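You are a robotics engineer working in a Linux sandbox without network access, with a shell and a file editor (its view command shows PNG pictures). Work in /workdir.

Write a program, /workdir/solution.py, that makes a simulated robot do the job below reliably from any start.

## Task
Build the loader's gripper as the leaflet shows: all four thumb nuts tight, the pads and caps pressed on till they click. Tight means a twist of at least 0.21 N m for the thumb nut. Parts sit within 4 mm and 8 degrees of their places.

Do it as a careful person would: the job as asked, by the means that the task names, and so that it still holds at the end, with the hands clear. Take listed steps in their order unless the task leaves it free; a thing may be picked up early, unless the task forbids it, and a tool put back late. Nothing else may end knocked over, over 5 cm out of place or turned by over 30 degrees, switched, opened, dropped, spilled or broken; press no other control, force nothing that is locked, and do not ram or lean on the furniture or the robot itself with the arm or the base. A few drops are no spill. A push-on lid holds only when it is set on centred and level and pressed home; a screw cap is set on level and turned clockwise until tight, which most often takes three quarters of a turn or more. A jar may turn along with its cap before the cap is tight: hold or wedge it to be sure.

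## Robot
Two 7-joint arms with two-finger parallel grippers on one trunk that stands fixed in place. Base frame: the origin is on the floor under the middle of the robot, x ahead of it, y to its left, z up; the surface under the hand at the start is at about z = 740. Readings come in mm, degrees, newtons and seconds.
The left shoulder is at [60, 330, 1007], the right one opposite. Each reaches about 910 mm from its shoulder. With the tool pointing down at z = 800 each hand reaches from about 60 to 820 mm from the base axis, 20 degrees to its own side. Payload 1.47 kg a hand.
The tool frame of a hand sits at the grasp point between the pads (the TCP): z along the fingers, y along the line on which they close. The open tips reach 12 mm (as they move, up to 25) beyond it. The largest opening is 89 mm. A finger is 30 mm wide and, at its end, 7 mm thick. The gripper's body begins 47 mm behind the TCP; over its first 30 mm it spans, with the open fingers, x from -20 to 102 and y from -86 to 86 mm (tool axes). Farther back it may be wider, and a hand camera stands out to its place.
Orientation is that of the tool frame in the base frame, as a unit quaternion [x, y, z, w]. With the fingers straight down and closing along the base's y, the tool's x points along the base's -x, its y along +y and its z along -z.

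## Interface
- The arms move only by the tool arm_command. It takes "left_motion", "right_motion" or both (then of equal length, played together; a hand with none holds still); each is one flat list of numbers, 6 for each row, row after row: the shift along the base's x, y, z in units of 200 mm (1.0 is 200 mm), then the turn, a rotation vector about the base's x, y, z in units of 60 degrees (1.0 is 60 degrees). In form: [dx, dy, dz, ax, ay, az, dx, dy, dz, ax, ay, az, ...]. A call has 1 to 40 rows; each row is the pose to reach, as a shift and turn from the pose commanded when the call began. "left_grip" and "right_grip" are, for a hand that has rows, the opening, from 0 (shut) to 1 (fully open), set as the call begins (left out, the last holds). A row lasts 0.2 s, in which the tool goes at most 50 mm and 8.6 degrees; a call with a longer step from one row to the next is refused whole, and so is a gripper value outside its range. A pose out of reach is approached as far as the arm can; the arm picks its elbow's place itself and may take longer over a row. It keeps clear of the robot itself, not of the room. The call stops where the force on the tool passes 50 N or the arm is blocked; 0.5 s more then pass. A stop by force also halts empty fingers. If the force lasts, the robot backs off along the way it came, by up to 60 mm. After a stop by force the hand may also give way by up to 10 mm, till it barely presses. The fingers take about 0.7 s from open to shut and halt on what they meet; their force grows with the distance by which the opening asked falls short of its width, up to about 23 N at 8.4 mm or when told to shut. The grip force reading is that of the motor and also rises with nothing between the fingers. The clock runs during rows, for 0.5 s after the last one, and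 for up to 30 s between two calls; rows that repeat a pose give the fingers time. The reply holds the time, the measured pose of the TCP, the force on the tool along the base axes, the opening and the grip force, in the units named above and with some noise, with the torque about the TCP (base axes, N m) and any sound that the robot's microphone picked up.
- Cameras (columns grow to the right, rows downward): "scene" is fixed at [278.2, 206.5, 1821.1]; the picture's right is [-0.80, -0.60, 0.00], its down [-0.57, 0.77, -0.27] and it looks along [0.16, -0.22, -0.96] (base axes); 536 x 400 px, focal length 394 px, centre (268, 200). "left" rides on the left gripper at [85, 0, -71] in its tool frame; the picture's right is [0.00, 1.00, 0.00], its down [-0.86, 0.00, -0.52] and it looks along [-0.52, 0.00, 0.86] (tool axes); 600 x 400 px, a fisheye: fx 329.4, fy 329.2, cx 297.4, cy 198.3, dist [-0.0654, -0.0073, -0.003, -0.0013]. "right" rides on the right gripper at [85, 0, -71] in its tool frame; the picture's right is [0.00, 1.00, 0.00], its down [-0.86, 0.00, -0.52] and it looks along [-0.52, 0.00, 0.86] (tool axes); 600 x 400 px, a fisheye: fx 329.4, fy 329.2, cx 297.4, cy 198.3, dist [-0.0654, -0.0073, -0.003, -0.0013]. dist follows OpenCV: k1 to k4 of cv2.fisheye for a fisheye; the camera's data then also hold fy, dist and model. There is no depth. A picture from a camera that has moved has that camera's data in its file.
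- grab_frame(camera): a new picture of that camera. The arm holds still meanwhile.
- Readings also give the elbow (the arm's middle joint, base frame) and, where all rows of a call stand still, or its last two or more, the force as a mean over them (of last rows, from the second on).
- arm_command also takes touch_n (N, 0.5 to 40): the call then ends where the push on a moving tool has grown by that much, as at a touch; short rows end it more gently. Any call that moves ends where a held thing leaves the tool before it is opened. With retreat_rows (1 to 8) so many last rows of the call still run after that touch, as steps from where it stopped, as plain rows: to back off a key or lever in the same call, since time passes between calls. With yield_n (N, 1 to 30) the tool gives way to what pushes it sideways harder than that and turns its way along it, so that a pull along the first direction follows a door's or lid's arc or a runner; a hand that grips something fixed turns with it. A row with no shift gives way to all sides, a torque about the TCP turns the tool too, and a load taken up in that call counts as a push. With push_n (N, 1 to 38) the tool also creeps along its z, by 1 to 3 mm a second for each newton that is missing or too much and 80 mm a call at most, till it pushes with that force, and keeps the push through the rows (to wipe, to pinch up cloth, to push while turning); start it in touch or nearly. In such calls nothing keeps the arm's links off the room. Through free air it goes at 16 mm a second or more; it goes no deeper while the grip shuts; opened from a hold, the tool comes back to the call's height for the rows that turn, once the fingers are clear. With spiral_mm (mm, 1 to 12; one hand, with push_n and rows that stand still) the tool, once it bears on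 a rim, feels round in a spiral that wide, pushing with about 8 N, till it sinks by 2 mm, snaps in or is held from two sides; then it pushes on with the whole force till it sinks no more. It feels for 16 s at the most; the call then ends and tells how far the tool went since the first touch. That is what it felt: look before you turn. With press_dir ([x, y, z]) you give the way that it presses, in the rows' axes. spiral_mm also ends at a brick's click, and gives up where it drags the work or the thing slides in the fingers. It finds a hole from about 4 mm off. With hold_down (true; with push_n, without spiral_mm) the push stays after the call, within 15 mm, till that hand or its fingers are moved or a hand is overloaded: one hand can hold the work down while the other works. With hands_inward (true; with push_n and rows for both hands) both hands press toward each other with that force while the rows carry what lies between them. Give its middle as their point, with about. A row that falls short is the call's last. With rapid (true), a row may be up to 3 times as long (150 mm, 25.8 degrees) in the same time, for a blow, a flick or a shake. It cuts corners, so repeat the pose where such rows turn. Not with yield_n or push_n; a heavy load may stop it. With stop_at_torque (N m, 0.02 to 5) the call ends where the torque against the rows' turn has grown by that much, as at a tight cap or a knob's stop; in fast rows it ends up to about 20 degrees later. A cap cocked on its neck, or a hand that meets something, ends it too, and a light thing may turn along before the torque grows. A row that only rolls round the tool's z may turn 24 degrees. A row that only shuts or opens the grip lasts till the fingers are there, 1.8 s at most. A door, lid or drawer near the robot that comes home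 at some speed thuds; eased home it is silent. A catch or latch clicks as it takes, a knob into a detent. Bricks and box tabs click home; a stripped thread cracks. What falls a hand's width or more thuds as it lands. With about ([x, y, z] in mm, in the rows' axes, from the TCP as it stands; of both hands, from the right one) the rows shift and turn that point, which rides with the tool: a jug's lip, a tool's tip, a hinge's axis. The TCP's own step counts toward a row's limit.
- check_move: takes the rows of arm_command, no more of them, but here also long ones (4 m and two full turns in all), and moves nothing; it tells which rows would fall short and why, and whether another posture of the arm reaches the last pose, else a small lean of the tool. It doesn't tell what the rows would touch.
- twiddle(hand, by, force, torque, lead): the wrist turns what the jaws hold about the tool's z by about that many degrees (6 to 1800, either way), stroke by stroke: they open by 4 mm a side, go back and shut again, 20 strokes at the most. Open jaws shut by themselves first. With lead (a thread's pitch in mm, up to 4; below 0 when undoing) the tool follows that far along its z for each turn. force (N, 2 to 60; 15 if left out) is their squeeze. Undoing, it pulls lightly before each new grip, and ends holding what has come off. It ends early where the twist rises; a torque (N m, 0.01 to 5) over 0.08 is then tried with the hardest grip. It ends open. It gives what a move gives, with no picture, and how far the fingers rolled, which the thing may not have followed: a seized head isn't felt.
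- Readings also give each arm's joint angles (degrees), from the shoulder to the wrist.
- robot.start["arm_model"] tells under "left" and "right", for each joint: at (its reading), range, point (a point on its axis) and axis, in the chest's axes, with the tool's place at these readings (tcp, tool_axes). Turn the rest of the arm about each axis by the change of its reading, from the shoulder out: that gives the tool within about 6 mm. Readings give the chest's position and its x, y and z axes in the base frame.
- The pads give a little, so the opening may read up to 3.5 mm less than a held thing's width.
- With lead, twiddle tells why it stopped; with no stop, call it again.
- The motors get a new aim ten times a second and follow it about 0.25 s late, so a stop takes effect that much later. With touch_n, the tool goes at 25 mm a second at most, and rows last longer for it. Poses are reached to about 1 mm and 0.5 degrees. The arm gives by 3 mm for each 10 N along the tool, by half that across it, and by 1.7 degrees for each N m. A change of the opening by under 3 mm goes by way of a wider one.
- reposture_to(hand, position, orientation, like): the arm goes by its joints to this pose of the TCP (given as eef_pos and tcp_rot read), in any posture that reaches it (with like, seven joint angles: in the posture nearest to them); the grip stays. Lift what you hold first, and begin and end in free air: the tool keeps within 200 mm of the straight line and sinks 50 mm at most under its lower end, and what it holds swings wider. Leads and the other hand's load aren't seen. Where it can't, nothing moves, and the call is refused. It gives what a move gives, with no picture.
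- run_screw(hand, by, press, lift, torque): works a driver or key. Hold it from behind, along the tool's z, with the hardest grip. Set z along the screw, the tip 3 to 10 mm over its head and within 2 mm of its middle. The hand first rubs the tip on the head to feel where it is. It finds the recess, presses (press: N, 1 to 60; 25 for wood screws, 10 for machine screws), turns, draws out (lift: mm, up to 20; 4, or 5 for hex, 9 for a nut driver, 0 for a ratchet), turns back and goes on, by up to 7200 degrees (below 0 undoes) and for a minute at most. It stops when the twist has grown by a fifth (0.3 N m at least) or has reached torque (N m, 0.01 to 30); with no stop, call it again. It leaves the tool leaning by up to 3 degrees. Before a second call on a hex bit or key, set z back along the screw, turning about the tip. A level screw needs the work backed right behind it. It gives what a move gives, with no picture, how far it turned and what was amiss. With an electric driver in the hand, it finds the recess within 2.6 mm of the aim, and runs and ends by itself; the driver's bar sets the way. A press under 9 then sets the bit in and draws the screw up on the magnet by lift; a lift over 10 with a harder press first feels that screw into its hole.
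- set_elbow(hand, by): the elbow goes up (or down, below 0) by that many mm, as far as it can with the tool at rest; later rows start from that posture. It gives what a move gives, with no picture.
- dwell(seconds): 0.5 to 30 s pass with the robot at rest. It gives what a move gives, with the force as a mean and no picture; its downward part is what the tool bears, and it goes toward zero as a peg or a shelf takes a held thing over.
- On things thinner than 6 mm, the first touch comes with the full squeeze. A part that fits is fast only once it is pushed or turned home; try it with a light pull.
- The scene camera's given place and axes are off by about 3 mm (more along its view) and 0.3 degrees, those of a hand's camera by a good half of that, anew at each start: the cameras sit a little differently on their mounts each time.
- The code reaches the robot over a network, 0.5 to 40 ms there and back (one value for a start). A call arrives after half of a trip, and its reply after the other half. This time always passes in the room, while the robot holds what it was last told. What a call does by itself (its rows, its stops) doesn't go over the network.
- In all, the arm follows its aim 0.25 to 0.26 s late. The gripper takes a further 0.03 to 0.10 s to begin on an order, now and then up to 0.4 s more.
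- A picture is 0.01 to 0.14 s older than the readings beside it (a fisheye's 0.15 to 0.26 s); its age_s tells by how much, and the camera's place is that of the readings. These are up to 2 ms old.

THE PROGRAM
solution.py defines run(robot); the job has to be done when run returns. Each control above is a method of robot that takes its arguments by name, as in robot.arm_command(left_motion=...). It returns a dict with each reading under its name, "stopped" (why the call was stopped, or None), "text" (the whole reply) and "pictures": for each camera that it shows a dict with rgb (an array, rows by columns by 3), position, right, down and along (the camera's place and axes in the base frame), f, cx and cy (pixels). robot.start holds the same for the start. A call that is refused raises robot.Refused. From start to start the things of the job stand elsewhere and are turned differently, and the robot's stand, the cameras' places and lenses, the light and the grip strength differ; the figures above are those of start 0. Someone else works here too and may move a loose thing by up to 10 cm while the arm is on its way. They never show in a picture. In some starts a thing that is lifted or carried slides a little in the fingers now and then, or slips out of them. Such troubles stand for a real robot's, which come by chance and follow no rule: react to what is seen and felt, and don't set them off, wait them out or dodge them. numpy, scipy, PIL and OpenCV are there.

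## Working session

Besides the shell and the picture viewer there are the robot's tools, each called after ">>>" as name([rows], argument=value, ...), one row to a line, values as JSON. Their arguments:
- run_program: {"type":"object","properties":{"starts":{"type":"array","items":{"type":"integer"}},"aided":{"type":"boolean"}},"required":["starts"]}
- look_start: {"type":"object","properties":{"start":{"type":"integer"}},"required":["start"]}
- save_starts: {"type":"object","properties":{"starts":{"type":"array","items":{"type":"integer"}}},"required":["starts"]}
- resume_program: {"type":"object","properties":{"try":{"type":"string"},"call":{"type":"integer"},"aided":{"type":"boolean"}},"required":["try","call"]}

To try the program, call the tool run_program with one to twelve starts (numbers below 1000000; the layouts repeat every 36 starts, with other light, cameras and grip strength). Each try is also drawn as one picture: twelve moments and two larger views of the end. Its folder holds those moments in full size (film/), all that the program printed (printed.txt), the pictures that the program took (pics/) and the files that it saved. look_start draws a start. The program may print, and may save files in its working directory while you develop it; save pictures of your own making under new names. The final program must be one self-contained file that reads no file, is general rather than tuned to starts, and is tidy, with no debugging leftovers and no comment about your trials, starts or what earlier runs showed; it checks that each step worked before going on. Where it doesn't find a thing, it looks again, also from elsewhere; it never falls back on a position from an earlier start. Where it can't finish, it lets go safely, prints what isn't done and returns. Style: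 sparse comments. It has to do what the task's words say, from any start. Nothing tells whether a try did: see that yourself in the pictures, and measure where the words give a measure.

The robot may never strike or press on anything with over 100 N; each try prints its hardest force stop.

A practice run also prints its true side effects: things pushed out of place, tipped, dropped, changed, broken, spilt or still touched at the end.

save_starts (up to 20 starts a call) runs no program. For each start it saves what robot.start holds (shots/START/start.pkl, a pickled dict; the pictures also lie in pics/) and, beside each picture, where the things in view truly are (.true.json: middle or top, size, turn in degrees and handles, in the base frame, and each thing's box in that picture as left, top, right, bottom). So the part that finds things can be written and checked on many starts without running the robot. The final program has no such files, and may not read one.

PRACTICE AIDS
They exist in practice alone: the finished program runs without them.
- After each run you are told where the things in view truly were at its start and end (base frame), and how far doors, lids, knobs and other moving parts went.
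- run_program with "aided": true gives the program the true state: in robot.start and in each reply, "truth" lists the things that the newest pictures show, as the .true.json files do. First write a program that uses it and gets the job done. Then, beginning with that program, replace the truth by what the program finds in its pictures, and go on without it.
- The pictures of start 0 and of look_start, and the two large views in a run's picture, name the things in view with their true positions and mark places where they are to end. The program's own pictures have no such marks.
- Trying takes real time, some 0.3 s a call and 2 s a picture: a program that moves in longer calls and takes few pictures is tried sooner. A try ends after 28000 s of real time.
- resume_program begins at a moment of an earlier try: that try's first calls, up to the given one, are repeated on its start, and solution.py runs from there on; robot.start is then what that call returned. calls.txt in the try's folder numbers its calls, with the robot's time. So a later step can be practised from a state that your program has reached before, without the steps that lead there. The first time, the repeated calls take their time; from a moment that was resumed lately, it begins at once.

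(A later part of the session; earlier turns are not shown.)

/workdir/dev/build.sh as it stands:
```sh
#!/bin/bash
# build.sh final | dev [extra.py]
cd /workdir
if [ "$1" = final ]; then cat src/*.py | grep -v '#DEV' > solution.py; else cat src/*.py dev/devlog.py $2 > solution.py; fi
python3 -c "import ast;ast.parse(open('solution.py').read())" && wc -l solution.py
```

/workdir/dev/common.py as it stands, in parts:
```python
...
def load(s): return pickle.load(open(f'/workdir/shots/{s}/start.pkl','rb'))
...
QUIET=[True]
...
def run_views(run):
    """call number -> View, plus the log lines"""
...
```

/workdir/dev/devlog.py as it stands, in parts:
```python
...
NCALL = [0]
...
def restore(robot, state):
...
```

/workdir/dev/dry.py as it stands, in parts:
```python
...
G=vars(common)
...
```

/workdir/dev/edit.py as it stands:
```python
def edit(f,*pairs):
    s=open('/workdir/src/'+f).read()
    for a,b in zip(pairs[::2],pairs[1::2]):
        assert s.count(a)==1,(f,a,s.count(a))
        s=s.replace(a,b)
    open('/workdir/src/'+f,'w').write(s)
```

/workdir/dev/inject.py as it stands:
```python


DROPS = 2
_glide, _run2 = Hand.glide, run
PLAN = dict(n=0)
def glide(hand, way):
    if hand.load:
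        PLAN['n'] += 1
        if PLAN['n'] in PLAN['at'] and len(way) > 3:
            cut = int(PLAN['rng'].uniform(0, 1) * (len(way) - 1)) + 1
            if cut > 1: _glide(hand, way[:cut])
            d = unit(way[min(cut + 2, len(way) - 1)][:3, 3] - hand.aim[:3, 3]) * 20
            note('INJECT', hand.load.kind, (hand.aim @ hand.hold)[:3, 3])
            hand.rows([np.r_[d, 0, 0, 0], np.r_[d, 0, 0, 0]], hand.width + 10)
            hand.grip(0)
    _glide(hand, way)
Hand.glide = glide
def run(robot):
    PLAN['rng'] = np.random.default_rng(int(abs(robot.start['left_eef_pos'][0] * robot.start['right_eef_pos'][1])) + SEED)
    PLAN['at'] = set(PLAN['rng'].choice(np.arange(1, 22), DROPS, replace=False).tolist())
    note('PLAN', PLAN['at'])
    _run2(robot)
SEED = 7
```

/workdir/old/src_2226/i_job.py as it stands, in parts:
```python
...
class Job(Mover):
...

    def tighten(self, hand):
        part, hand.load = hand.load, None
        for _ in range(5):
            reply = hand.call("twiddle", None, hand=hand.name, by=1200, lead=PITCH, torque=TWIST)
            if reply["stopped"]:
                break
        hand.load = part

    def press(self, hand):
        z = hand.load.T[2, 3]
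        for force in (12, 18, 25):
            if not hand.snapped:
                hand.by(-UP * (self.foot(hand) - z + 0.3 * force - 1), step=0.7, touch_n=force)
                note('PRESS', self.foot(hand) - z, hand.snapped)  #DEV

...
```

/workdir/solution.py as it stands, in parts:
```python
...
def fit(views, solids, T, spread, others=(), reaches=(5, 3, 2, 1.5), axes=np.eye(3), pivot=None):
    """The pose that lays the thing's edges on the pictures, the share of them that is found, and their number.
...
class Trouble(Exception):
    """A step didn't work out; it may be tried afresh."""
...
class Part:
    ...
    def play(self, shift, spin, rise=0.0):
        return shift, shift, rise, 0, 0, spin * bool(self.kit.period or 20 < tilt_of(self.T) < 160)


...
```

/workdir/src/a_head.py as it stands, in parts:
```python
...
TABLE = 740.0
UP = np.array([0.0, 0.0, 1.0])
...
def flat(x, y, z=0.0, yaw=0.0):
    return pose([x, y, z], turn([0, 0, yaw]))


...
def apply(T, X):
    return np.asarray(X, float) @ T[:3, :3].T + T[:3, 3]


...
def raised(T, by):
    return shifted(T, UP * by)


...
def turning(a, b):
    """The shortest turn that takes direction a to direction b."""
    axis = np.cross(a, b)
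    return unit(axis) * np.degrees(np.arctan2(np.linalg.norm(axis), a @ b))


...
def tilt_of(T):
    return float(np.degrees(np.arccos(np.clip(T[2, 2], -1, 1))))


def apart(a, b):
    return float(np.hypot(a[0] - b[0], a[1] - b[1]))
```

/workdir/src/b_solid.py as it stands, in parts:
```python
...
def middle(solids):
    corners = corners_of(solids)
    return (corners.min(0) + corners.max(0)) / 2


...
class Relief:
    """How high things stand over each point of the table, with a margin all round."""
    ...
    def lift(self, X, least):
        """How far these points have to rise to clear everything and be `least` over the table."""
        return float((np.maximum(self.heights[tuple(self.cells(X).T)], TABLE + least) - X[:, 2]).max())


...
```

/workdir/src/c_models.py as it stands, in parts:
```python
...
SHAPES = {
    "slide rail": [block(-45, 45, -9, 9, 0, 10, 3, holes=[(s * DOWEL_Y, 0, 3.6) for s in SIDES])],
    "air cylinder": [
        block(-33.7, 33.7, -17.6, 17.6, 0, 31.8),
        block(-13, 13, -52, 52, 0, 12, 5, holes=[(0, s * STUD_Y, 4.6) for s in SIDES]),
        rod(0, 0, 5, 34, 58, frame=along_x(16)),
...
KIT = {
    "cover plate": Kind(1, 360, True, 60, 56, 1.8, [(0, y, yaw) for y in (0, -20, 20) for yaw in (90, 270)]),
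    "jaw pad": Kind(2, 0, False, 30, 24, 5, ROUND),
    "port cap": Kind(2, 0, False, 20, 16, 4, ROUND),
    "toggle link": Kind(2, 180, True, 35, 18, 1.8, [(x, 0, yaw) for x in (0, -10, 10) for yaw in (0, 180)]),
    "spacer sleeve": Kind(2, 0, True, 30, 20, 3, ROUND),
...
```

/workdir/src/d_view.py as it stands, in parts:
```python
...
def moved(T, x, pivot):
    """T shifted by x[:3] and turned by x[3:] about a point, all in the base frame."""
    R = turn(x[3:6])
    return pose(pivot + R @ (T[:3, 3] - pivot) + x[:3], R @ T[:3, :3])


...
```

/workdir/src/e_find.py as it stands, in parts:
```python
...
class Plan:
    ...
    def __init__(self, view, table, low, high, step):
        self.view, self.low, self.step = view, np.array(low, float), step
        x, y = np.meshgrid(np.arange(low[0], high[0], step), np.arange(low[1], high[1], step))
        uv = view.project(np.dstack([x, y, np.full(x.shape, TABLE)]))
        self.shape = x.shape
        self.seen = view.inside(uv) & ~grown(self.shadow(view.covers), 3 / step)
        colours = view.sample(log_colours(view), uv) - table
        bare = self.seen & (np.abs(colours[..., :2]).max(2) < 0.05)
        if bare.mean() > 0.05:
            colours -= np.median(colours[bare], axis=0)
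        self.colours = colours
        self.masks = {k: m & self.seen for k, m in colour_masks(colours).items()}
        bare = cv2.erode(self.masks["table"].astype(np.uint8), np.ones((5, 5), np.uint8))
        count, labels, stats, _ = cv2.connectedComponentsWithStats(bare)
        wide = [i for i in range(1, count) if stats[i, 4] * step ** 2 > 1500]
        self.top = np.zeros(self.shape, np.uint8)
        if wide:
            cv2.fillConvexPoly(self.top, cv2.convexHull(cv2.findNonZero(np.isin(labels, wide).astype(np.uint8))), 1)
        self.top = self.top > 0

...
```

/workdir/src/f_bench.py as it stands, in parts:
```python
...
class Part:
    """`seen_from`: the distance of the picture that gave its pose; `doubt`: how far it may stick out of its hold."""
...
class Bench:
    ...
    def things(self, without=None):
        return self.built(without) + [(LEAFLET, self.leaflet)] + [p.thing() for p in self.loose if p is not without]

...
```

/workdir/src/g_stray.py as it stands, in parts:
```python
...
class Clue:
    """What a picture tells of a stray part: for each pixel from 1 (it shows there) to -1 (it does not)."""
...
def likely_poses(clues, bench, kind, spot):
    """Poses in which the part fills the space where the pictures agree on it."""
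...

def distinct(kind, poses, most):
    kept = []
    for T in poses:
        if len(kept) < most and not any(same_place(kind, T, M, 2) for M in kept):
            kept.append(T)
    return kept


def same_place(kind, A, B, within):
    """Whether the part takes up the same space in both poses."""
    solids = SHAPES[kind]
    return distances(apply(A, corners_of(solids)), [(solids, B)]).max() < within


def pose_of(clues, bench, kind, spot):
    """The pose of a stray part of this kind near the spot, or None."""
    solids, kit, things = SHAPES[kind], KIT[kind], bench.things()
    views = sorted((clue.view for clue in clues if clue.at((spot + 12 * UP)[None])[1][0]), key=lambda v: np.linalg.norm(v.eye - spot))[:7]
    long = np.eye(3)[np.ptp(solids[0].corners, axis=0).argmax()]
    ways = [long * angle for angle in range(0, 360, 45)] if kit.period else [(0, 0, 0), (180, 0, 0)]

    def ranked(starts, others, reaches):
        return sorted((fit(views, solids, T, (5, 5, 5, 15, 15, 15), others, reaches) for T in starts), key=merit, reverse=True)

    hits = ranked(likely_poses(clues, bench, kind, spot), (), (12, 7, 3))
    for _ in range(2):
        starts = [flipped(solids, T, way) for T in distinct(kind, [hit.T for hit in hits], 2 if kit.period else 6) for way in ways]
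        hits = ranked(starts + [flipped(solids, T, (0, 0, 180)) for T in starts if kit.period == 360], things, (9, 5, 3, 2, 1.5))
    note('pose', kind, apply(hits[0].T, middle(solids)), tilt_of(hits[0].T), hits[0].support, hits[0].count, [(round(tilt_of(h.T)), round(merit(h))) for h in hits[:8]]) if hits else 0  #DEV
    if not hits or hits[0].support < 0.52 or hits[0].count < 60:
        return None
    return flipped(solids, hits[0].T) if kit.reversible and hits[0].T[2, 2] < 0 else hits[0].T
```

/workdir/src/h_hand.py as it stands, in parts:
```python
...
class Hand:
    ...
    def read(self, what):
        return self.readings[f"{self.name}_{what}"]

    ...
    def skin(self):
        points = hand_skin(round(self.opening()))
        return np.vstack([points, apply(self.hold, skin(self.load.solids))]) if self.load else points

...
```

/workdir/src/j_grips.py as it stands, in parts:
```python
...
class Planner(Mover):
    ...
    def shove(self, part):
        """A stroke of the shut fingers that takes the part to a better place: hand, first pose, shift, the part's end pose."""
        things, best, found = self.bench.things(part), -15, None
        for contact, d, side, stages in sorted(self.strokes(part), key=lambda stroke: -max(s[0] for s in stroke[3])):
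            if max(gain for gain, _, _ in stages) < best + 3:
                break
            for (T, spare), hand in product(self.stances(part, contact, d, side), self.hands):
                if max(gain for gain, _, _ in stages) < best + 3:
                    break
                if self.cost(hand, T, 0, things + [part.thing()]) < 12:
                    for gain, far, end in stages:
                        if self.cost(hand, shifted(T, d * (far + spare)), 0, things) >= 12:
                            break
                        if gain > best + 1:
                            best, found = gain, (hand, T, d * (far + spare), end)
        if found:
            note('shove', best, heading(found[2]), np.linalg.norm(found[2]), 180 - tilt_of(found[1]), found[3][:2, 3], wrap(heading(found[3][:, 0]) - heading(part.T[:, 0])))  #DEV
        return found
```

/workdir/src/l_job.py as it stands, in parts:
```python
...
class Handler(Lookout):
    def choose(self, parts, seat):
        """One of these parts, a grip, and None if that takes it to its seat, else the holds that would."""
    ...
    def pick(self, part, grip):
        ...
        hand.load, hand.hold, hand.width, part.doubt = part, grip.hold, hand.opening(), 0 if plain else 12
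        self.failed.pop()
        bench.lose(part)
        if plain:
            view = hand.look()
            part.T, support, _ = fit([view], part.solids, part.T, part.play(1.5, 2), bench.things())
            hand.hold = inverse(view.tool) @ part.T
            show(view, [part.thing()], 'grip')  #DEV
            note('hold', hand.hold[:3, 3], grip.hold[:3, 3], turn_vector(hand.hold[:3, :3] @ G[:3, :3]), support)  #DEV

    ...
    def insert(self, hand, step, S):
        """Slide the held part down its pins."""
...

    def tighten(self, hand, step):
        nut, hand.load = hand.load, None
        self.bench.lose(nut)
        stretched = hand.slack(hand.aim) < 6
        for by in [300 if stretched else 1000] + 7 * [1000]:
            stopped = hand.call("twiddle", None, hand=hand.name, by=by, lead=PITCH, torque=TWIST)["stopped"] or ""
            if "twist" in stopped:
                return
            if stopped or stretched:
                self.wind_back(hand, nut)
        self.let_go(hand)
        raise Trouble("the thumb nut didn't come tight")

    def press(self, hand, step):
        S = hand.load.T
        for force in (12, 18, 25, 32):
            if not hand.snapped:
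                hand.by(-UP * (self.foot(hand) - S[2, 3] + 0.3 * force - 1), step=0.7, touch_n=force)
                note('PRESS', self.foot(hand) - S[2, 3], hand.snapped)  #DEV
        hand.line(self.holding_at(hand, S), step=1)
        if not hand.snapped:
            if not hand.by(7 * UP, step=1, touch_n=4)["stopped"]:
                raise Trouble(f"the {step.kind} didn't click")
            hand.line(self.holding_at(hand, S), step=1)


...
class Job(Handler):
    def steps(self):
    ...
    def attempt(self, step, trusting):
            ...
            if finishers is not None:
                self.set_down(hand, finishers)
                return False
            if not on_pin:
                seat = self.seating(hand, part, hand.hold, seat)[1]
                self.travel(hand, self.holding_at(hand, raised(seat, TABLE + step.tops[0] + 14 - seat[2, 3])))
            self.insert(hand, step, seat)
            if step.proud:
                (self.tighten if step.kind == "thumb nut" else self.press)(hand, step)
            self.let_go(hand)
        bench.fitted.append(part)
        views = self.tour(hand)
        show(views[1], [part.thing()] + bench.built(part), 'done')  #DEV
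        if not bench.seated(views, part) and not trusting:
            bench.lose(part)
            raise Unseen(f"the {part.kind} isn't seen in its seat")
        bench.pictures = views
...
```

View /workdir/v/n5001.png

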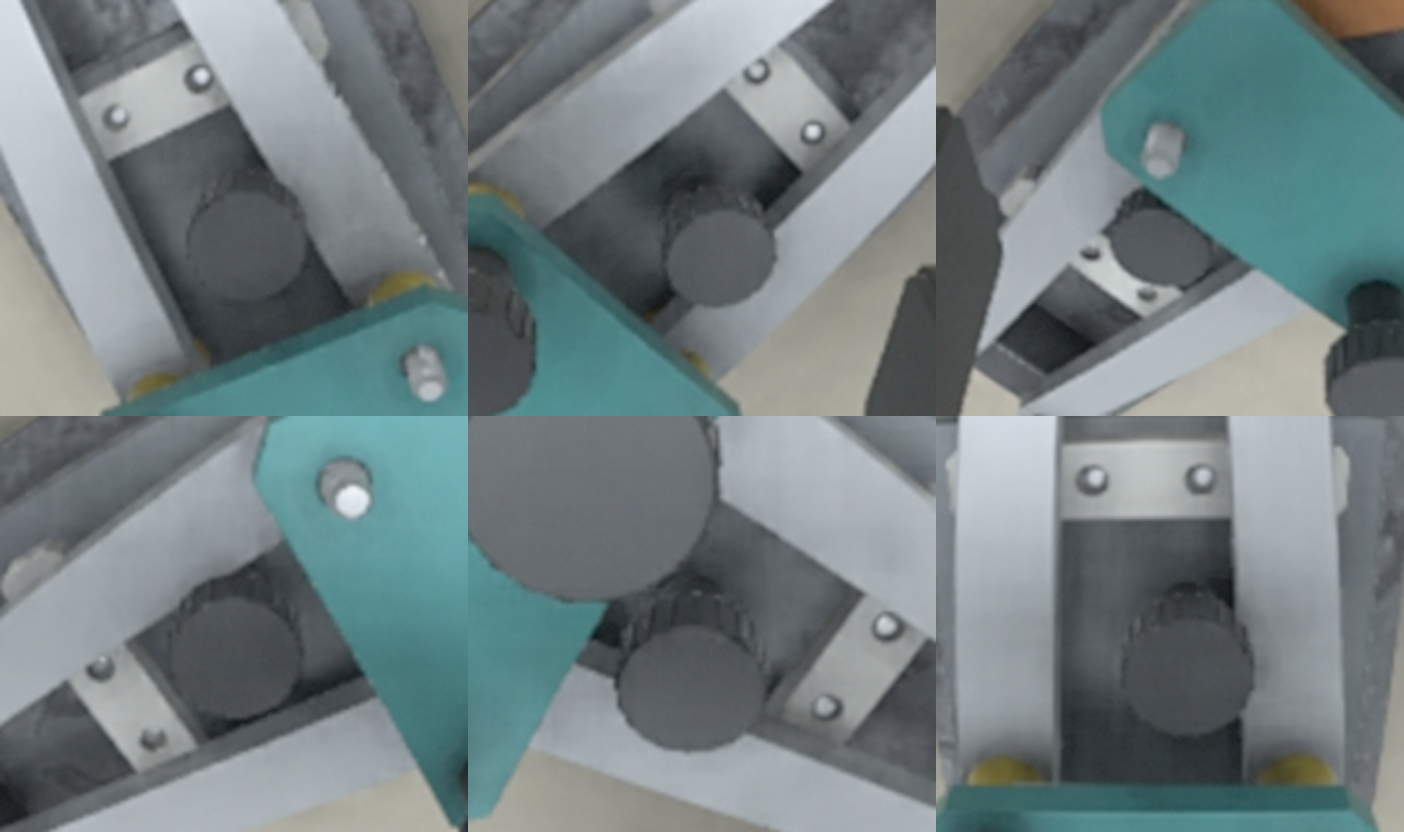

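```bash
cd /workdir/dev; cp ../src/g_stray.py /tmp/g_stray_old.py; python3 - <<'E'
from edit import edit
edit('g_stray.py',
'''def distinct(kind, poses, most):''',
'''def standing_poses(bench, kind, spot):
    """Poses in which a round part stands on what lies about the spot, where its colour may not tell it from that."""
    relief, X = Relief(bench.things(), 0), skin(SHAPES[kind])
    poses = [flat(spot[0] + x, spot[1] + y, TABLE) for x, y in product(range(-18, 19, 9), repeat=2)]
    return [] if KIT[kind].period else [raised(T, relief.lift(apply(T, X), 0)) for T in poses]


def distinct(kind, poses, most):''',
'''ranked(likely_poses(clues, bench, kind, spot), (), (12, 7, 3))''','''ranked(likely_poses(clues, bench, kind, spot) + standing_poses(bench, kind, spot), (), (12, 7, 3))''')
E
tail -12 common.py; cat > /tmp/t5001.py <<'E'
import sys; sys.path.insert(0,'/workdir/dev')
from common import *
import time as tm
exec(open('/workdir/dev/devlog.py').read().split("def _part")[1].join(["def _part",""]).split("_run = run")[0]); NCALL=[0]
QUIET[0]=False
r=run_views('029_start5001'); V=r[0] if isinstance(r,tuple) else r
job=restore(None,pickle.load(open('/workdir/runs/029_start5001/state/0356.pkl','rb'))); B=job.bench
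B.loose=[p for p in B.loose if p.kind!='thumb nut']
clues=[Clue(V[n],B,'thumb nut') for n in (387,389,391,393,395,397,400)]
t=tm.time(); T=pose_of(clues,B,'thumb nut',np.array([618.07,-15.13,776.54])); print(T,tm.time()-t)
if T is not None:
    if tilt_of(T)<4: T=moved(T,np.r_[0,0,0,turning(T[:3,2],UP)],apply(T,middle(SHAPES['thumb nut'])))
    p=Part('thumb nut',T,150); B.loose.append(p)
    part,grip,fin=job.choose([p],job.steps()[14].seat()); print(grip and (grip.cost,grip.hand.name,grip.opening,tilt_of(grip.tool)),fin is None)
E
OMP_NUM_THREADS=1 python3 /tmp/t5001.py
```

```text
    for l in lines:
        m=re.match(r'\s+#(\d+) t=\S+ (\w) .* w ([\d.]+) ',l)
        if m: w[m[2]]=float(m[3])
        m=re.match(r'\s+#(\d+) look (\w+)',l)
        if m:
            out[int(m[1])]=(pics[k],m[2],w[m[2][0]]); k+=1
    class Lazy(dict):
        def __missing__(s,n):
            f,name,op=out[n]; v=View(loadpic(f),fix.get(name,np.zeros(6))); v.name=name; v.n=n; v.tool=v.given@inverse(CAMERA); v.covers=[(hand_solids(op),v.tool)]
            v.table=table_colour(View(loadpic(d+f'/pics/000_{name}.png'),np.zeros(6))); s[n]=v; return v
    V=Lazy(); V.all=sorted(out); V.dir=d
    return V,lines
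likely thumb nut 0.32
pose thumb nut [617.24, -12.66, 789.86] 1.19 0.61 476 [(1, 78), (15, -55), (18, -90), (6, -96), (2, -106), (7, -116), (156, -157), (166, -163)]
[[ 9.99899843e-01  8.94193434e-04 -1.41246239e-02  6.17493689e+02]
 [-1.10969500e-03  9.99882994e-01 -1.52566929e-02 -1.23948002e+01]
 [ 1.41093288e-02  1.52708389e-02  9.99783841e-01  7.72162112e+02]
 [ 0.00000000e+00  0.00000000e+00  0.00000000e+00  1.00000000e+00]] 6.975433111190796
(np.float64(2.6333103639039246), 'right', 44, 180.0) True
```

```bash
cd /workdir/dev; python3 - <<'E'
from edit import edit
edit('g_stray.py', 'range(-18, 19, 9)', 'range(-18, 19, 6)',
'''    if not hits or hits[0].support < 0.52 or hits[0].count < 60:
        return None
''','''    if not hits or hits[0].support < 0.52 or hits[0].count < 60:
        return None
    if any(p.kind == kind and same_place(kind, hits[0].T, p.T, 4) for p in bench.loose + bench.fitted):
        return None
''')
E
cat > /tmp/treg.py <<'E'
import sys; sys.path.insert(0,'/workdir/dev')
from common import *
import time as tm
exec(open('/workdir/dev/devlog.py').read().split("def _part")[1].join(["def _part",""]).split("_run = run")[0]); NCALL=[0]
LAST=[None]
def note(*a):
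    if a[0]=='pose': LAST[0]=(np.round(a[2]).tolist(),round(a[3]),round(a[4],2))
for run in sys.argv[1:]:
    V,L=run_views(run); state=None; looks=[]; chosen=None; seen=[]
    for i,l in enumerate(L):
        w=l.split()
        if not w: continue
        if w[0]=='==': state=int(w[1]); looks=[]; chosen=None
        if w[0]=='choose': chosen=np.array(ast.literal_eval(l[l.index('['):l.index(']')+1]))
        if w[0]=='TROUBLE': looks=[]
        if w[0]=='hunt': kind=l[5:l.index('[')].strip()
        if len(w)>1 and w[1]=='look': looks.append(int(w[0][1:]))
        if w[0]=='suspect' and state is not None and not KIT[kind].period:
            spot=np.array(ast.literal_eval(l[8:]))
            if any(k==kind and apart(spot,s)<10 for k,s in seen): continue
            seen.append((kind,spot)); more=[]; old='-'
            for m in L[i+1:i+22]:
                x=m.split()
                if not x: continue
                if x[0]=='pose': old=re.sub(r'\.\d+\]|\.\d+,',' ',m[m.index('['):])[:34]
                if x[0] in('suspect','hunt','choose','TROUBLE','pose'): break
                if len(x)>1 and x[1]=='look': more.append(int(x[0][1:]))
            job=restore(None,pickle.load(open(V.dir+f'/state/{state:04d}.pkl','rb'))); B=job.bench
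            same=[p for p in B.loose if p.kind==kind]
            if same and chosen is not None:
                gone=min(same,key=lambda p:apart(p.T[:3,3],chosen)); B.loose=[p for p in B.loose if p is not gone]
            LAST[0]=None; t=tm.time()
            T=pose_of([Clue(V[n],B,kind) for n in looks[-4:]+more[:3]],B,kind,spot)
            print(run,kind,spot.round(),'OLD',old,'NEW',LAST[0],'FOUND' if T is not None else '',f'{tm.time()-t:.0f}s',flush=True)
E
R=$(ls ../runs | grep "^02[1379]_"); set -- $R; n=$#; A=$(echo $R | tr ' ' '\n' | awk 'NR%2==0'); B=$(echo $R | tr ' ' '\n' | awk 'NR%2==1')
(OMP_NUM_THREADS=1 timeout 560 python3 /tmp/treg.py $A > /tmp/regA.txt 2>&1 &); OMP_NUM_THREADS=1 timeout 560 python3 /tmp/treg.py $B > /tmp/regB.txt 2>&1; sleep 10; cat /tmp/regA.txt /tmp/regB.txt | cut -c1-190
```

```text
Traceback (most recent call last):
  File "/tmp/treg.py", line 9, in <module>
    V,L=run_views(run); state=None; looks=[]; chosen=None; seen=[]
        ~~~~~~~~~^^^^^
  File "/workdir/dev/common.py", line 56, in run_views
    out[int(m[1])]=(pics[k],m[2],w[m[2][0]]); k+=1
                    ~~~~^^^
IndexError: list index out of range
Traceback (most recent call last):
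  File "/tmp/treg.py", line 9, in <module>
    V,L=run_views(run); state=None; looks=[]; chosen=None; seen=[]
        ~~~~~~~~~^^^^^
  File "/workdir/dev/common.py", line 56, in run_views
    out[int(m[1])]=(pics[k],m[2],w[m[2][0]]); k+=1
                    ~~~~^^^
IndexError: list index out of range
```

```bash
cd /workdir/dev; for d in ../runs/02[0-9]_*; do echo -n "${d##*/}:$(ls $d/pics 2>/dev/null | grep -c png):$(grep -c '^suspect' $d/log.txt 2>/dev/null) "; done; df -h /workdir | tail -1
```

```text
020_start0:0:0 020_start11:0:0 020_start12:0:0 020_start13:0:2 020_start15:0:2 020_start16:0:0 020_start17:0:0 020_start18:0:0 020_start19:0:3 020_start4:0:0 020_start7:0:1 020_start9:0:0 021_start20:0:2 021_start21:0:1 021_start22:0:0 021_start23:0:0 021_start24:0:0 021_start25:0:0 021_start26:0:0 021_start27:0:1 021_start28:0:0 021_start29:0:0 021_start30:0:0 021_start31:0:0 022_start24:0:0 023_start1119:0:0 023_start1481:0:0 023_start1842:0:0 023_start2204:0:1 023_start2566:0:0 023_start2930:0:30 023_start3295:0:0 023_start3660:0:1 023_start397:0:1 023_start4019:0:0 023_start4365:0:0 023_start758:0:0 027_start2930:0:0 027_start5000:0:2 027_start5001:0:14 027_start5002:0:4 027_start5003:0:0 027_start5011:0:1 027_start5018:0:3 027_start7049:0:4 028_start9033:149: 028_start9035:139: 029_start5001:140:2 029_start5003:223:5 029_start9006:116:0 029_start9008:221:4 029_start9014:192:3 029_start9018:207:14 029_start9019:165:1 029_start9028:172:1 029_start9032:167:2 029_start9050:194:2 /dev/vda        252G  5.0G   77G   7% /
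```

```bash
cd /workdir/dev; (OMP_NUM_THREADS=1 timeout 560 python3 /tmp/treg.py 029_start5001 029_start5003 029_start9008 029_start9019 029_start9028 > /tmp/regA.txt 2>&1 &); OMP_NUM_THREADS=1 timeout 560 python3 /tmp/treg.py 029_start9014 029_start9018 029_start9032 029_start9050 > /tmp/regB.txt 2>&1; sleep 20; cat /tmp/regA.txt /tmp/regB.txt | cut -c1-190
```

```text
029_start5001 thumb nut [618. -15. 777.] OLD [629  -12  789  59.11 0.28 498 [(5 NEW None FOUND 9s
029_start5003 thumb nut [ 432. -173.  740.] OLD [435  -167  753  88.43 0.69 802 [( NEW None FOUND 9s
029_start5003 thumb nut [ 338. -276.  740.] OLD [335  -278  752  74.16 0.82 559 [( NEW None FOUND 6s
029_start5003 spacer sleeve [616. -97. 794.] OLD [614  -88  803  87.76 0.75 484 [(8 NEW None FOUND 8s
029_start5003 spacer sleeve [ 647. -308.  740.] OLD [641  -308  749  89.26 0.77 438 [( NEW None FOUND 6s
029_start5003 thumb nut [559. 329. 740.] OLD [564  330  751  74.24 0.79 563 [(7 NEW None FOUND 8s
029_start9008 spacer sleeve [609.  49. 740.] OLD [604  51  749  90.04 0.8 494 [(90, NEW None FOUND 8s
029_start9008 port cap [353. 193. 740.] OLD [357  190  747  90.01 0.74 642 [(9 NEW None FOUND 8s
029_start9008 port cap [343. 433. 740.] OLD [345  433  747  91.99 0.8 525 [(92 NEW None FOUND 6s
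029_start9019 thumb nut [666. 122. 772.] OLD [657  111  789  1.89 0.68 446 [(2, NEW None FOUND 10s
029_start9014 thumb nut [450. 110. 740.] OLD [457  105  758  179.77 0.79 745 [( NEW None FOUND 8s
029_start9014 thumb nut [711. 322. 740.] OLD [708  321  751  74.37 0.75 570 [(7 NEW None FOUND 7s
029_start9018 flanged bush [725. 243. 740.] OLD [724  237  751  89.36 0.73 384 [(8 NEW None FOUND 7s
029_start9018 thumb nut [811.  38. 740.] OLD - NEW None  6s
029_start9018 thumb nut [ 810. -100.  740.] OLD - NEW None  6s
029_start9018 thumb nut [701. -38. 822.] OLD [710  -25  842  0.09 0.84 651 [(0, NEW None FOUND 6s
029_start9018 thumb nut [700. -21. 822.] OLD [710  -25  842  0.18 0.81 655 [(0, NEW None FOUND 11s
029_start9018 thumb nut [699.  -7. 822.] OLD [710  -25  842  0.4 0.71 655 [(0,  NEW None FOUND 8s
029_start9018 thumb nut [700. -57. 794.] OLD - NEW None FOUND 8s
029_start9032 spacer sleeve [ 722. -223.  740.] OLD [716  -217  750  89.58 0.75 558 [( NEW None FOUND 9s
029_start9050 flanged bush [689.   1. 772.] OLD [688  -0  783  0.54 0.7 862 [(1, 2 NEW None FOUND 11s
029_start9050 port cap [627. 304. 740.] OLD - NEW None FOUND 7s
```

```bash
cd /workdir/dev; sed -i "s/'NEW',LAST\[0\],'FOUND' if T is not None else ''/'NEW',T is not None and (apply(T,middle(SHAPES[kind])).round().tolist(),round(tilt_of(T)))/" /tmp/treg.py; (OMP_NUM_THREADS=1 timeout 560 python3 /tmp/treg.py 029_start5001 029_start5003 029_start9008 029_start9019 029_start9028 > /tmp/regA.txt 2>&1 &); OMP_NUM_THREADS=1 timeout 560 python3 /tmp/treg.py 029_start9014 029_start9018 029_start9032 029_start9050 > /tmp/regB.txt 2>&1; sleep 10; cat /tmp/regA.txt /tmp/regB.txt | cut -c1-190; grep -n -A14 "^suspect \[627" ../runs/029_start9050/log.txt | grep -v "#" | cut -c1-200
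```

```text
029_start5001 thumb nut [618. -15. 777.] OLD [629  -12  789  59.11 0.28 498 [(5 NEW ([617.0, -13.0, 790.0], 1) 10s
029_start5003 thumb nut [ 432. -173.  740.] OLD [435  -167  753  88.43 0.69 802 [( NEW ([436.0, -167.0, 754.0], 89) 10s
029_start5003 thumb nut [ 338. -276.  740.] OLD [335  -278  752  74.16 0.82 559 [( NEW ([336.0, -278.0, 753.0], 74) 6s
029_start5003 spacer sleeve [616. -97. 794.] OLD [614  -88  803  87.76 0.75 484 [(8 NEW ([615.0, -89.0, 804.0], 88) 8s
029_start5003 spacer sleeve [ 647. -308.  740.] OLD [641  -308  749  89.26 0.77 438 [( NEW ([642.0, -309.0, 749.0], 89) 7s
029_start5003 thumb nut [559. 329. 740.] OLD [564  330  751  74.24 0.79 563 [(7 NEW ([564.0, 330.0, 752.0], 74) 7s
029_start9008 spacer sleeve [609.  49. 740.] OLD [604  51  749  90.04 0.8 494 [(90, NEW ([604.0, 51.0, 750.0], 90) 8s
029_start9008 port cap [353. 193. 740.] OLD [357  190  747  90.01 0.74 642 [(9 NEW ([358.0, 191.0, 748.0], 90) 9s
029_start9008 port cap [343. 433. 740.] OLD [345  433  747  91.99 0.8 525 [(92 NEW ([345.0, 433.0, 748.0], 92) 7s
029_start9019 thumb nut [666. 122. 772.] OLD [657  111  789  1.89 0.68 446 [(2, NEW ([658.0, 111.0, 789.0], 1) 10s
029_start9014 thumb nut [450. 110. 740.] OLD [457  105  758  179.77 0.79 745 [( NEW ([457.0, 106.0, 758.0], 180) 8s
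029_start9014 thumb nut [711. 322. 740.] OLD [708  321  751  74.37 0.75 570 [(7 NEW ([709.0, 322.0, 752.0], 74) 7s
029_start9018 flanged bush [725. 243. 740.] OLD [724  237  751  89.36 0.73 384 [(8 NEW ([724.0, 238.0, 751.0], 89) 6s
029_start9018 thumb nut [811.  38. 740.] OLD - NEW False 6s
029_start9018 thumb nut [ 810. -100.  740.] OLD - NEW False 6s
029_start9018 thumb nut [701. -38. 822.] OLD [710  -25  842  0.09 0.84 651 [(0, NEW ([711.0, -25.0, 842.0], 0) 6s
029_start9018 thumb nut [700. -21. 822.] OLD [710  -25  842  0.18 0.81 655 [(0, NEW ([711.0, -25.0, 843.0], 0) 11s
029_start9018 thumb nut [699.  -7. 822.] OLD [710  -25  842  0.4 0.71 655 [(0,  NEW ([711.0, -25.0, 843.0], 1) 8s
029_start9018 thumb nut [700. -57. 794.] OLD - NEW ([711.0, -25.0, 842.0], 1) 9s
029_start9032 spacer sleeve [ 722. -223.  740.] OLD [716  -217  750  89.58 0.75 558 [( NEW ([716.0, -217.0, 750.0], 90) 9s
029_start9050 flanged bush [689.   1. 772.] OLD [688  -0  783  0.54 0.7 862 [(1, 2 NEW ([688.0, -0.0, 784.0], 1) 11s
029_start9050 port cap [627. 304. 740.] OLD - NEW ([634.0, 291.0, 754.0], 1) 7s
```

```bash
cd /workdir; grep -n "port cap \[63" runs/029_start9050/log.txt | head -3 | cut -c1-160; dev/build.sh final; python3 -m pyflakes solution.py 2>&1 | head; python3 - <<'E'
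import ast,re
src=open('/workdir/solution.py').read(); t=ast.parse(src)
names=[n.id for n in ast.walk(t) if isinstance(n,ast.Name) and isinstance(n.ctx,ast.Load)]+[n.attr for n in ast.walk(t) if isinstance(n,ast.Attribute) and isinstance(n.ctx,ast.Load)]
S=set(names)
for n in ast.walk(t):
    if isinstance(n,(ast.FunctionDef,ast.ClassDef)) and n.name not in S and not n.name.startswith('__'): print('unused def',n.name)
    if isinstance(n,ast.FunctionDef):
        loads={x.id for x in ast.walk(n) if isinstance(x,ast.Name) and isinstance(x.ctx,ast.Load)}
        for x in ast.walk(n):
            if isinstance(x,ast.Name) and isinstance(x.ctx,ast.Store) and x.id not in loads and x.id!='_': print('unused var',n.name,x.id)
        for a in n.args.args:
            if a.arg not in loads and a.arg!='self': print('unused arg',n.name,a.arg)
    if isinstance(n,(ast.Import,ast.ImportFrom)):
        for a in n.names:
            if (a.asname or a.name) not in S: print('unused import',a.name)
for n in t.body:
    if isinstance(n,ast.Assign):
        for x in ast.walk(n):
            if isinstance(x,ast.Name) and isinstance(x.ctx,ast.Store) and x.id not in S: print('unused const',x.id)
for n in ast.walk(t):
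    if isinstance(n,ast.Attribute) and isinstance(n.ctx,ast.Store) and n.attr not in S: print('unused attr',n.attr)
print(max(len(l) for l in src.split('\n')), re.findall(r'\bopen\(|note\(|show\(|DEV|pickle|truth',src))
E
sed -n 1,26p solution.py; grep -n "^ *#" solution.py
```

```text
868:new port cap [634.83, 291.21, 740.0] 0.0 0.86 0.79 0
869:choose port cap [634.66, 290.08, 740.0] left True 0.03 32 tilt 0.0
873:pre port cap [634.86, 291.13, 740.0] [0.2, 1.06, 0.0] 0.0
python3.13: No module named pyflakes
import time
from collections import namedtuple
from contextlib import suppress
from functools import lru_cache
from itertools import product

import cv2
import numpy as np
from scipy.ndimage import gaussian_filter
from scipy.spatial.transform import Rotation

TABLE = 740.0
UP = np.array([0.0, 0.0, 1.0])
DOWN = np.diag([-1.0, 1.0, -1.0])


# ---------------------------------------------------------------- poses

def turn(vector):
    return cv2.Rodrigues(np.radians(np.asarray(vector, float)))[0]


def turn_vector(R):
    return Rotation.from_matrix(R).as_rotvec(degrees=True)


17:# ---------------------------------------------------------------- poses
93:# ---------------------------------------------------------------- shapes
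258:# ---------------------------------------------------------------- the kit (mm, each in its own frame, foot at z = 0)
278:# each part's first solid is the body that the fingers take
304:# period: the turn that maps it onto itself (0: round); reversible: either face may be up;
305:# steady: the tilt from which it still settles upright; width: between the jaws;
306:# tips: the fingers' height above its foot; grips: (x, y, yaw)
347:# ---------------------------------------------------------------- cameras and edge fitting
523:# ---------------------------------------------------------------- finding things by colour and outline
661:# ---------------------------------------------------------------- what is where on the bench
868:# ---------------------------------------------------------------- finding a part that has fallen
1024:# ---------------------------------------------------------------- arms
1226:# ---------------------------------------------------------------- moving about
1313:        # The wrist turns first: rows that turn it far would draw the elbow outward.
1385:# ---------------------------------------------------------------- choosing grips and places
1633:# ---------------------------------------------------------------- looking about
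1753:# ---------------------------------------------------------------- handling one part
1756:# tops: heights of the pins that it goes over; proud: how far above its seat it stops before it is screwed or pressed on
1960:# ---------------------------------------------------------------- the jobTraceback (most recent call last):
  File "<string>", line 1, in <module>
    import ast;ast.parse(open('solution.py').read())
               ~~~~~~~~~^^^^^^^^^^^^^^^^^^^^^^^^^^^^
    return compile(source, filename, mode, flags,
                   _feature_version=feature_version, optimize=optimize)
  File "<unknown>", line 1630
    return found
    ^^^^^^
IndentationError: expected an indented block after 'if' statement on line 1629
Traceback (most recent call last):
  File "<stdin>", line 2, in <module>
IndentationError: expected an indented block after 'if' statement on line 1629
```

```bash
cd /workdir/dev; python3 - <<'E'
from edit import edit
edit('j_grips.py','''        if found:
''','''        if found:  #DEV
''')
E
cd ..; cat > dev/lint.py <<'E'
import ast,re
src=open('/workdir/solution.py').read(); t=ast.parse(src)
names=[n.id for n in ast.walk(t) if isinstance(n,ast.Name) and isinstance(n.ctx,ast.Load)]+[n.attr for n in ast.walk(t) if isinstance(n,ast.Attribute) and isinstance(n.ctx,ast.Load)]
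S=set(names)
for n in ast.walk(t):
    if isinstance(n,(ast.FunctionDef,ast.ClassDef)) and n.name not in S and not n.name.startswith('__'): print('unused def',n.name)
    if isinstance(n,ast.FunctionDef):
        loads={x.id for x in ast.walk(n) if isinstance(x,ast.Name) and isinstance(x.ctx,ast.Load)}
        for x in ast.walk(n):
            if isinstance(x,ast.Name) and isinstance(x.ctx,ast.Store) and x.id not in loads and x.id!='_': print('unused var',n.name,x.id)
        for a in n.args.args:
            if a.arg not in loads and a.arg!='self': print('unused arg',n.name,a.arg)
    if isinstance(n,(ast.Import,ast.ImportFrom)):
        for a in n.names:
            if (a.asname or a.name) not in S: print('unused import',a.name)
for n in t.body:
    if isinstance(n,ast.Assign):
        for x in ast.walk(n):
            if isinstance(x,ast.Name) and isinstance(x.ctx,ast.Store) and x.id not in S: print('unused const',x.id)
for n in ast.walk(t):
    if isinstance(n,ast.Attribute) and isinstance(n.ctx,ast.Store) and n.attr not in S: print('unused attr',n.attr)
print(max(len(l) for l in src.split('\n')), re.findall(r'\bopen\(|note\(|show\(|DEV|pickle|truth',src))
# undefined globals
import symtable,builtins
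top=symtable.symtable(src,'s','exec'); G={s.get_name() for s in top.get_symbols() if s.is_assigned() or s.is_imported() or s.is_namespace()}|set(dir(builtins))
def walk(tb):
    for s in tb.get_symbols():
        if s.is_global() and s.is_referenced() and s.get_name() not in G: print('undefined',tb.get_name(),s.get_name())
    for c in tb.get_children(): walk(c)
walk(top)
E
dev/build.sh final; python3 dev/lint.py; grep -n -B1 -A1 "#DEV" src/*.py | grep -v "#DEV" | grep -E ":\s*$|else" | head -30
```

```text
2134 solution.py
unused def run
unused var find centres
unused var pick support
unused arg tighten step
145 []
src/f_bench.py-117-            elif sight > 0.8 and np.linalg.norm(part.centre() - view.eye) < max(1.5 * part.seen_from, 350):
src/f_bench.py-132-                if score > 0.4 and support > needed and self.in_sight(view, part) > 0.6 and self.on_table(part.centre(), 10):
src/f_bench.py-159-        if hit.support < 0.5 or abs(shift[2]) > 2 or np.hypot(*shift[:2]) > 2.5:
src/f_bench.py-172-        if hit.support > 0.45:
src/f_bench.py-210-        if support < 0.62:
src/g_stray.py-154-    if not hits or hits[0].support < 0.52 or hits[0].count < 60:
src/h_hand.py-171-        except Refusal:
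src/k_lookout.py-30-        for _ in range(3):
src/k_lookout.py-41-        for hand in self.hands:
src/k_lookout.py-103-            views += self.around(*place) if place else self.tour(next(h for h in self.hands if h.name == bench.pictures[0].name))
src/l_job.py-53-        if part not in shown and (part.seen_from > 200 or bench.in_sight(view, part) > 0.7):
src/l_job.py-97-        if hit.support > 0.45 and T[2, 3] - hit.T[2, 3] > 0.8:
src/l_job.py-118-            if self.foot(hand) > z + 1.2 and last == np.inf:
src/l_job.py-163-            if grip := min(plain, key=lambda grip: grip.cost) if plain else self.rescue(other):
src/l_job.py-289-            if self.askew(lever) > limit:
src/l_job.py-291-                with suppress(Trouble):
src/l_job.py-327-        if not bench.seated(views, part) and not trusting:
src/l_job.py-352-                if isinstance(error, Dropped):
src/l_job.py-378-            for step in steps:
```

```bash
cd /workdir; grep -n "centres" src/*.py; sed -n '/^def run/,$p' solution.py | head -3; sed -n '/^class Handler/,/^    def foot/p' solution.py
```

```text
src/e_find.py:116:        count, labels, stats, centres = cv2.connectedComponentsWithStats(left)
def run(robot):
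    job = Job(robot)
    try:
class Handler(Lookout):
    def choose(self, parts, seat):
        """One of these parts, a grip, and None if that takes it to its seat, else the holds that would."""
        finishers, options = self.finishers(parts[0], seat), []
        for part, hand in product(parts, self.hands):
            for grip in self.grips(hand, part):
                cost = min((c for c, h, hold in finishers if h is hand and np.allclose(hold, grip.hold, atol=0.1)), default=np.inf)
                options.append((grip.cost + min(cost, 30) + 0.5 * hand.parked, part, grip, None if cost < 30 else finishers))
        if min((option[0] for option in options), default=np.inf) > 40:
            options += [(grip.cost + 30, part, grip, finishers) for part in parts for grip in [self.rescue(part)] if grip]
        return min(options, key=lambda option: option[0], default=(0, parts[0], None, None))[1:]

    def retake(self, part, seat):
        """The same for a part that is on its pin already, and is finished where it is."""
        part.T = raised(seat, part.T[2, 3] - seat[2, 3])
        if grips := [grip for hand in self.hands for grip in self.grips(hand, part, 4)]:
            return part, min(grips, key=lambda grip: grip.cost), None
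        raise NoWay(f"the {part.kind} can't be reached on its pin")

    def close_on(self, hand, T, opening, width, slack):
        """Bring the fingers down beside a thing and shut them."""
        hand.unhindered(hand.line(hand.leaned(shifted(T, 42 * upward(T)), 1)))
        if hand.line(hand.leaned(T, 1), step=5, touch_n=4)["stopped"]:
            hand.by(45 * upward(T))
            raise Trouble("the fingers met something on their way down")
        hand.grip(0)
        if not max(width - 4 - slack, 3) < hand.opening() < width + 0.5 + slack:
            hand.grip(opening)
            hand.by(45 * upward(T))
            raise Trouble("the fingers missed")

    def pick(self, part, grip):
        hand, bench = grip.hand, self.bench
        G = inverse(part.T) @ grip.tool
        plain = np.allclose(G @ grip.hold, np.eye(4), atol=0.1) and tilt_of(part.T) < 1
        self.failed.append(grip.tool)
        self.spread(hand, grip.opening)
        self.travel(hand, shifted(grip.tool, 58 * upward(grip.tool)))
        view = hand.look()
        shown = bench.study(view, part.centre(), 190, 1.2)
        if part not in shown and (part.seen_from > 200 or bench.in_sight(view, part) > 0.7):
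            bench.distrust(part)
            raise Trouble(f"the {part.kind} isn't where it was")
        if bench.turned_over(view, part):
            part.T = flipped(part.solids, part.T)
            raise Trouble(f"the {part.kind} stands on its head")
        T = part.T @ G
        if self.cost(hand, T, grip.opening, bench.things(part), 4) == np.inf:
            raise Trouble(f"the {part.kind} needs another grip")
        self.close_on(hand, T, grip.opening, grip.width, 1 if plain else 10)
        hand.load, hand.hold, hand.width, part.doubt = part, grip.hold, hand.opening(), 0 if plain else 12
        self.failed.pop()
        bench.lose(part)
        if plain:
            view = hand.look()
            part.T, support, _ = fit([view], part.solids, part.T, part.play(1.5, 2), bench.things())
            hand.hold = inverse(view.tool) @ part.T

    def foot(self, hand):
```

```bash
cd /workdir/dev; python3 - <<'E'
from edit import edit
edit('e_find.py','count, labels, stats, centres =','count, labels, stats, _ =')
edit('l_job.py',
'''            part.T, support, _ = fit([view], part.solids, part.T, part.play(1.5, 2), bench.things())
''','''            part.T = fit([view], part.solids, part.T, part.play(1.5, 2), bench.things()).T
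''',
''' @ G[:3, :3]), support)  #DEV''',''' @ G[:3, :3]))  #DEV''',
'''    def tighten(self, hand, step):''','''    def tighten(self, hand):''',
'''    def press(self, hand, step):''','''    def press(self, hand):''',
'''raise Trouble(f"the {step.kind} didn't click")''','''raise Trouble(f"the {hand.load.kind} didn't click")''',
'''else self.press)(hand, step)''','''else self.press)(hand)''',
'''"""The same for a part that is on its pin already, and is finished where it is."""''','''"""Like `choose`, for a part that is on its pin already and is finished where it is."""''')
E
grep -n "def tighten\|def press" *.py; cd ..; dev/build.sh final; python3 dev/lint.py; cd dev; sed -i 's/def tighten(self, *hand, *step)/def tighten(self,hand)/; s/def press(self, *hand, *step)/def press(self,hand)/' dry.py; grep -n "tighten\|press" dry.py | cut -c1-200; OMP_NUM_THREADS=1 python3 mc.py plain 0 18 | cut -c1-200; cp -r ../src ../old/src_031; cp ../solution.py ../old/solution_031.py
```

```text
dry.py:37:    def press(s,*a): pass
x4.py:20:    def tighten(hand):
2134 solution.py
unused def run
145 []
37:    def press(s,*a): pass
0 21s []
18 36s ['thumb nut:r0deg [ 748. -474.]->[ 545. -105.]', 'thumb nut:r0deg [ 583. -272.]->[ 545. -105.]', 'flanged bush:l0deg [766. 221.]->[545. -25.]', 'flanged bush cost 11', 'flanged bush:l30deg [828
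```

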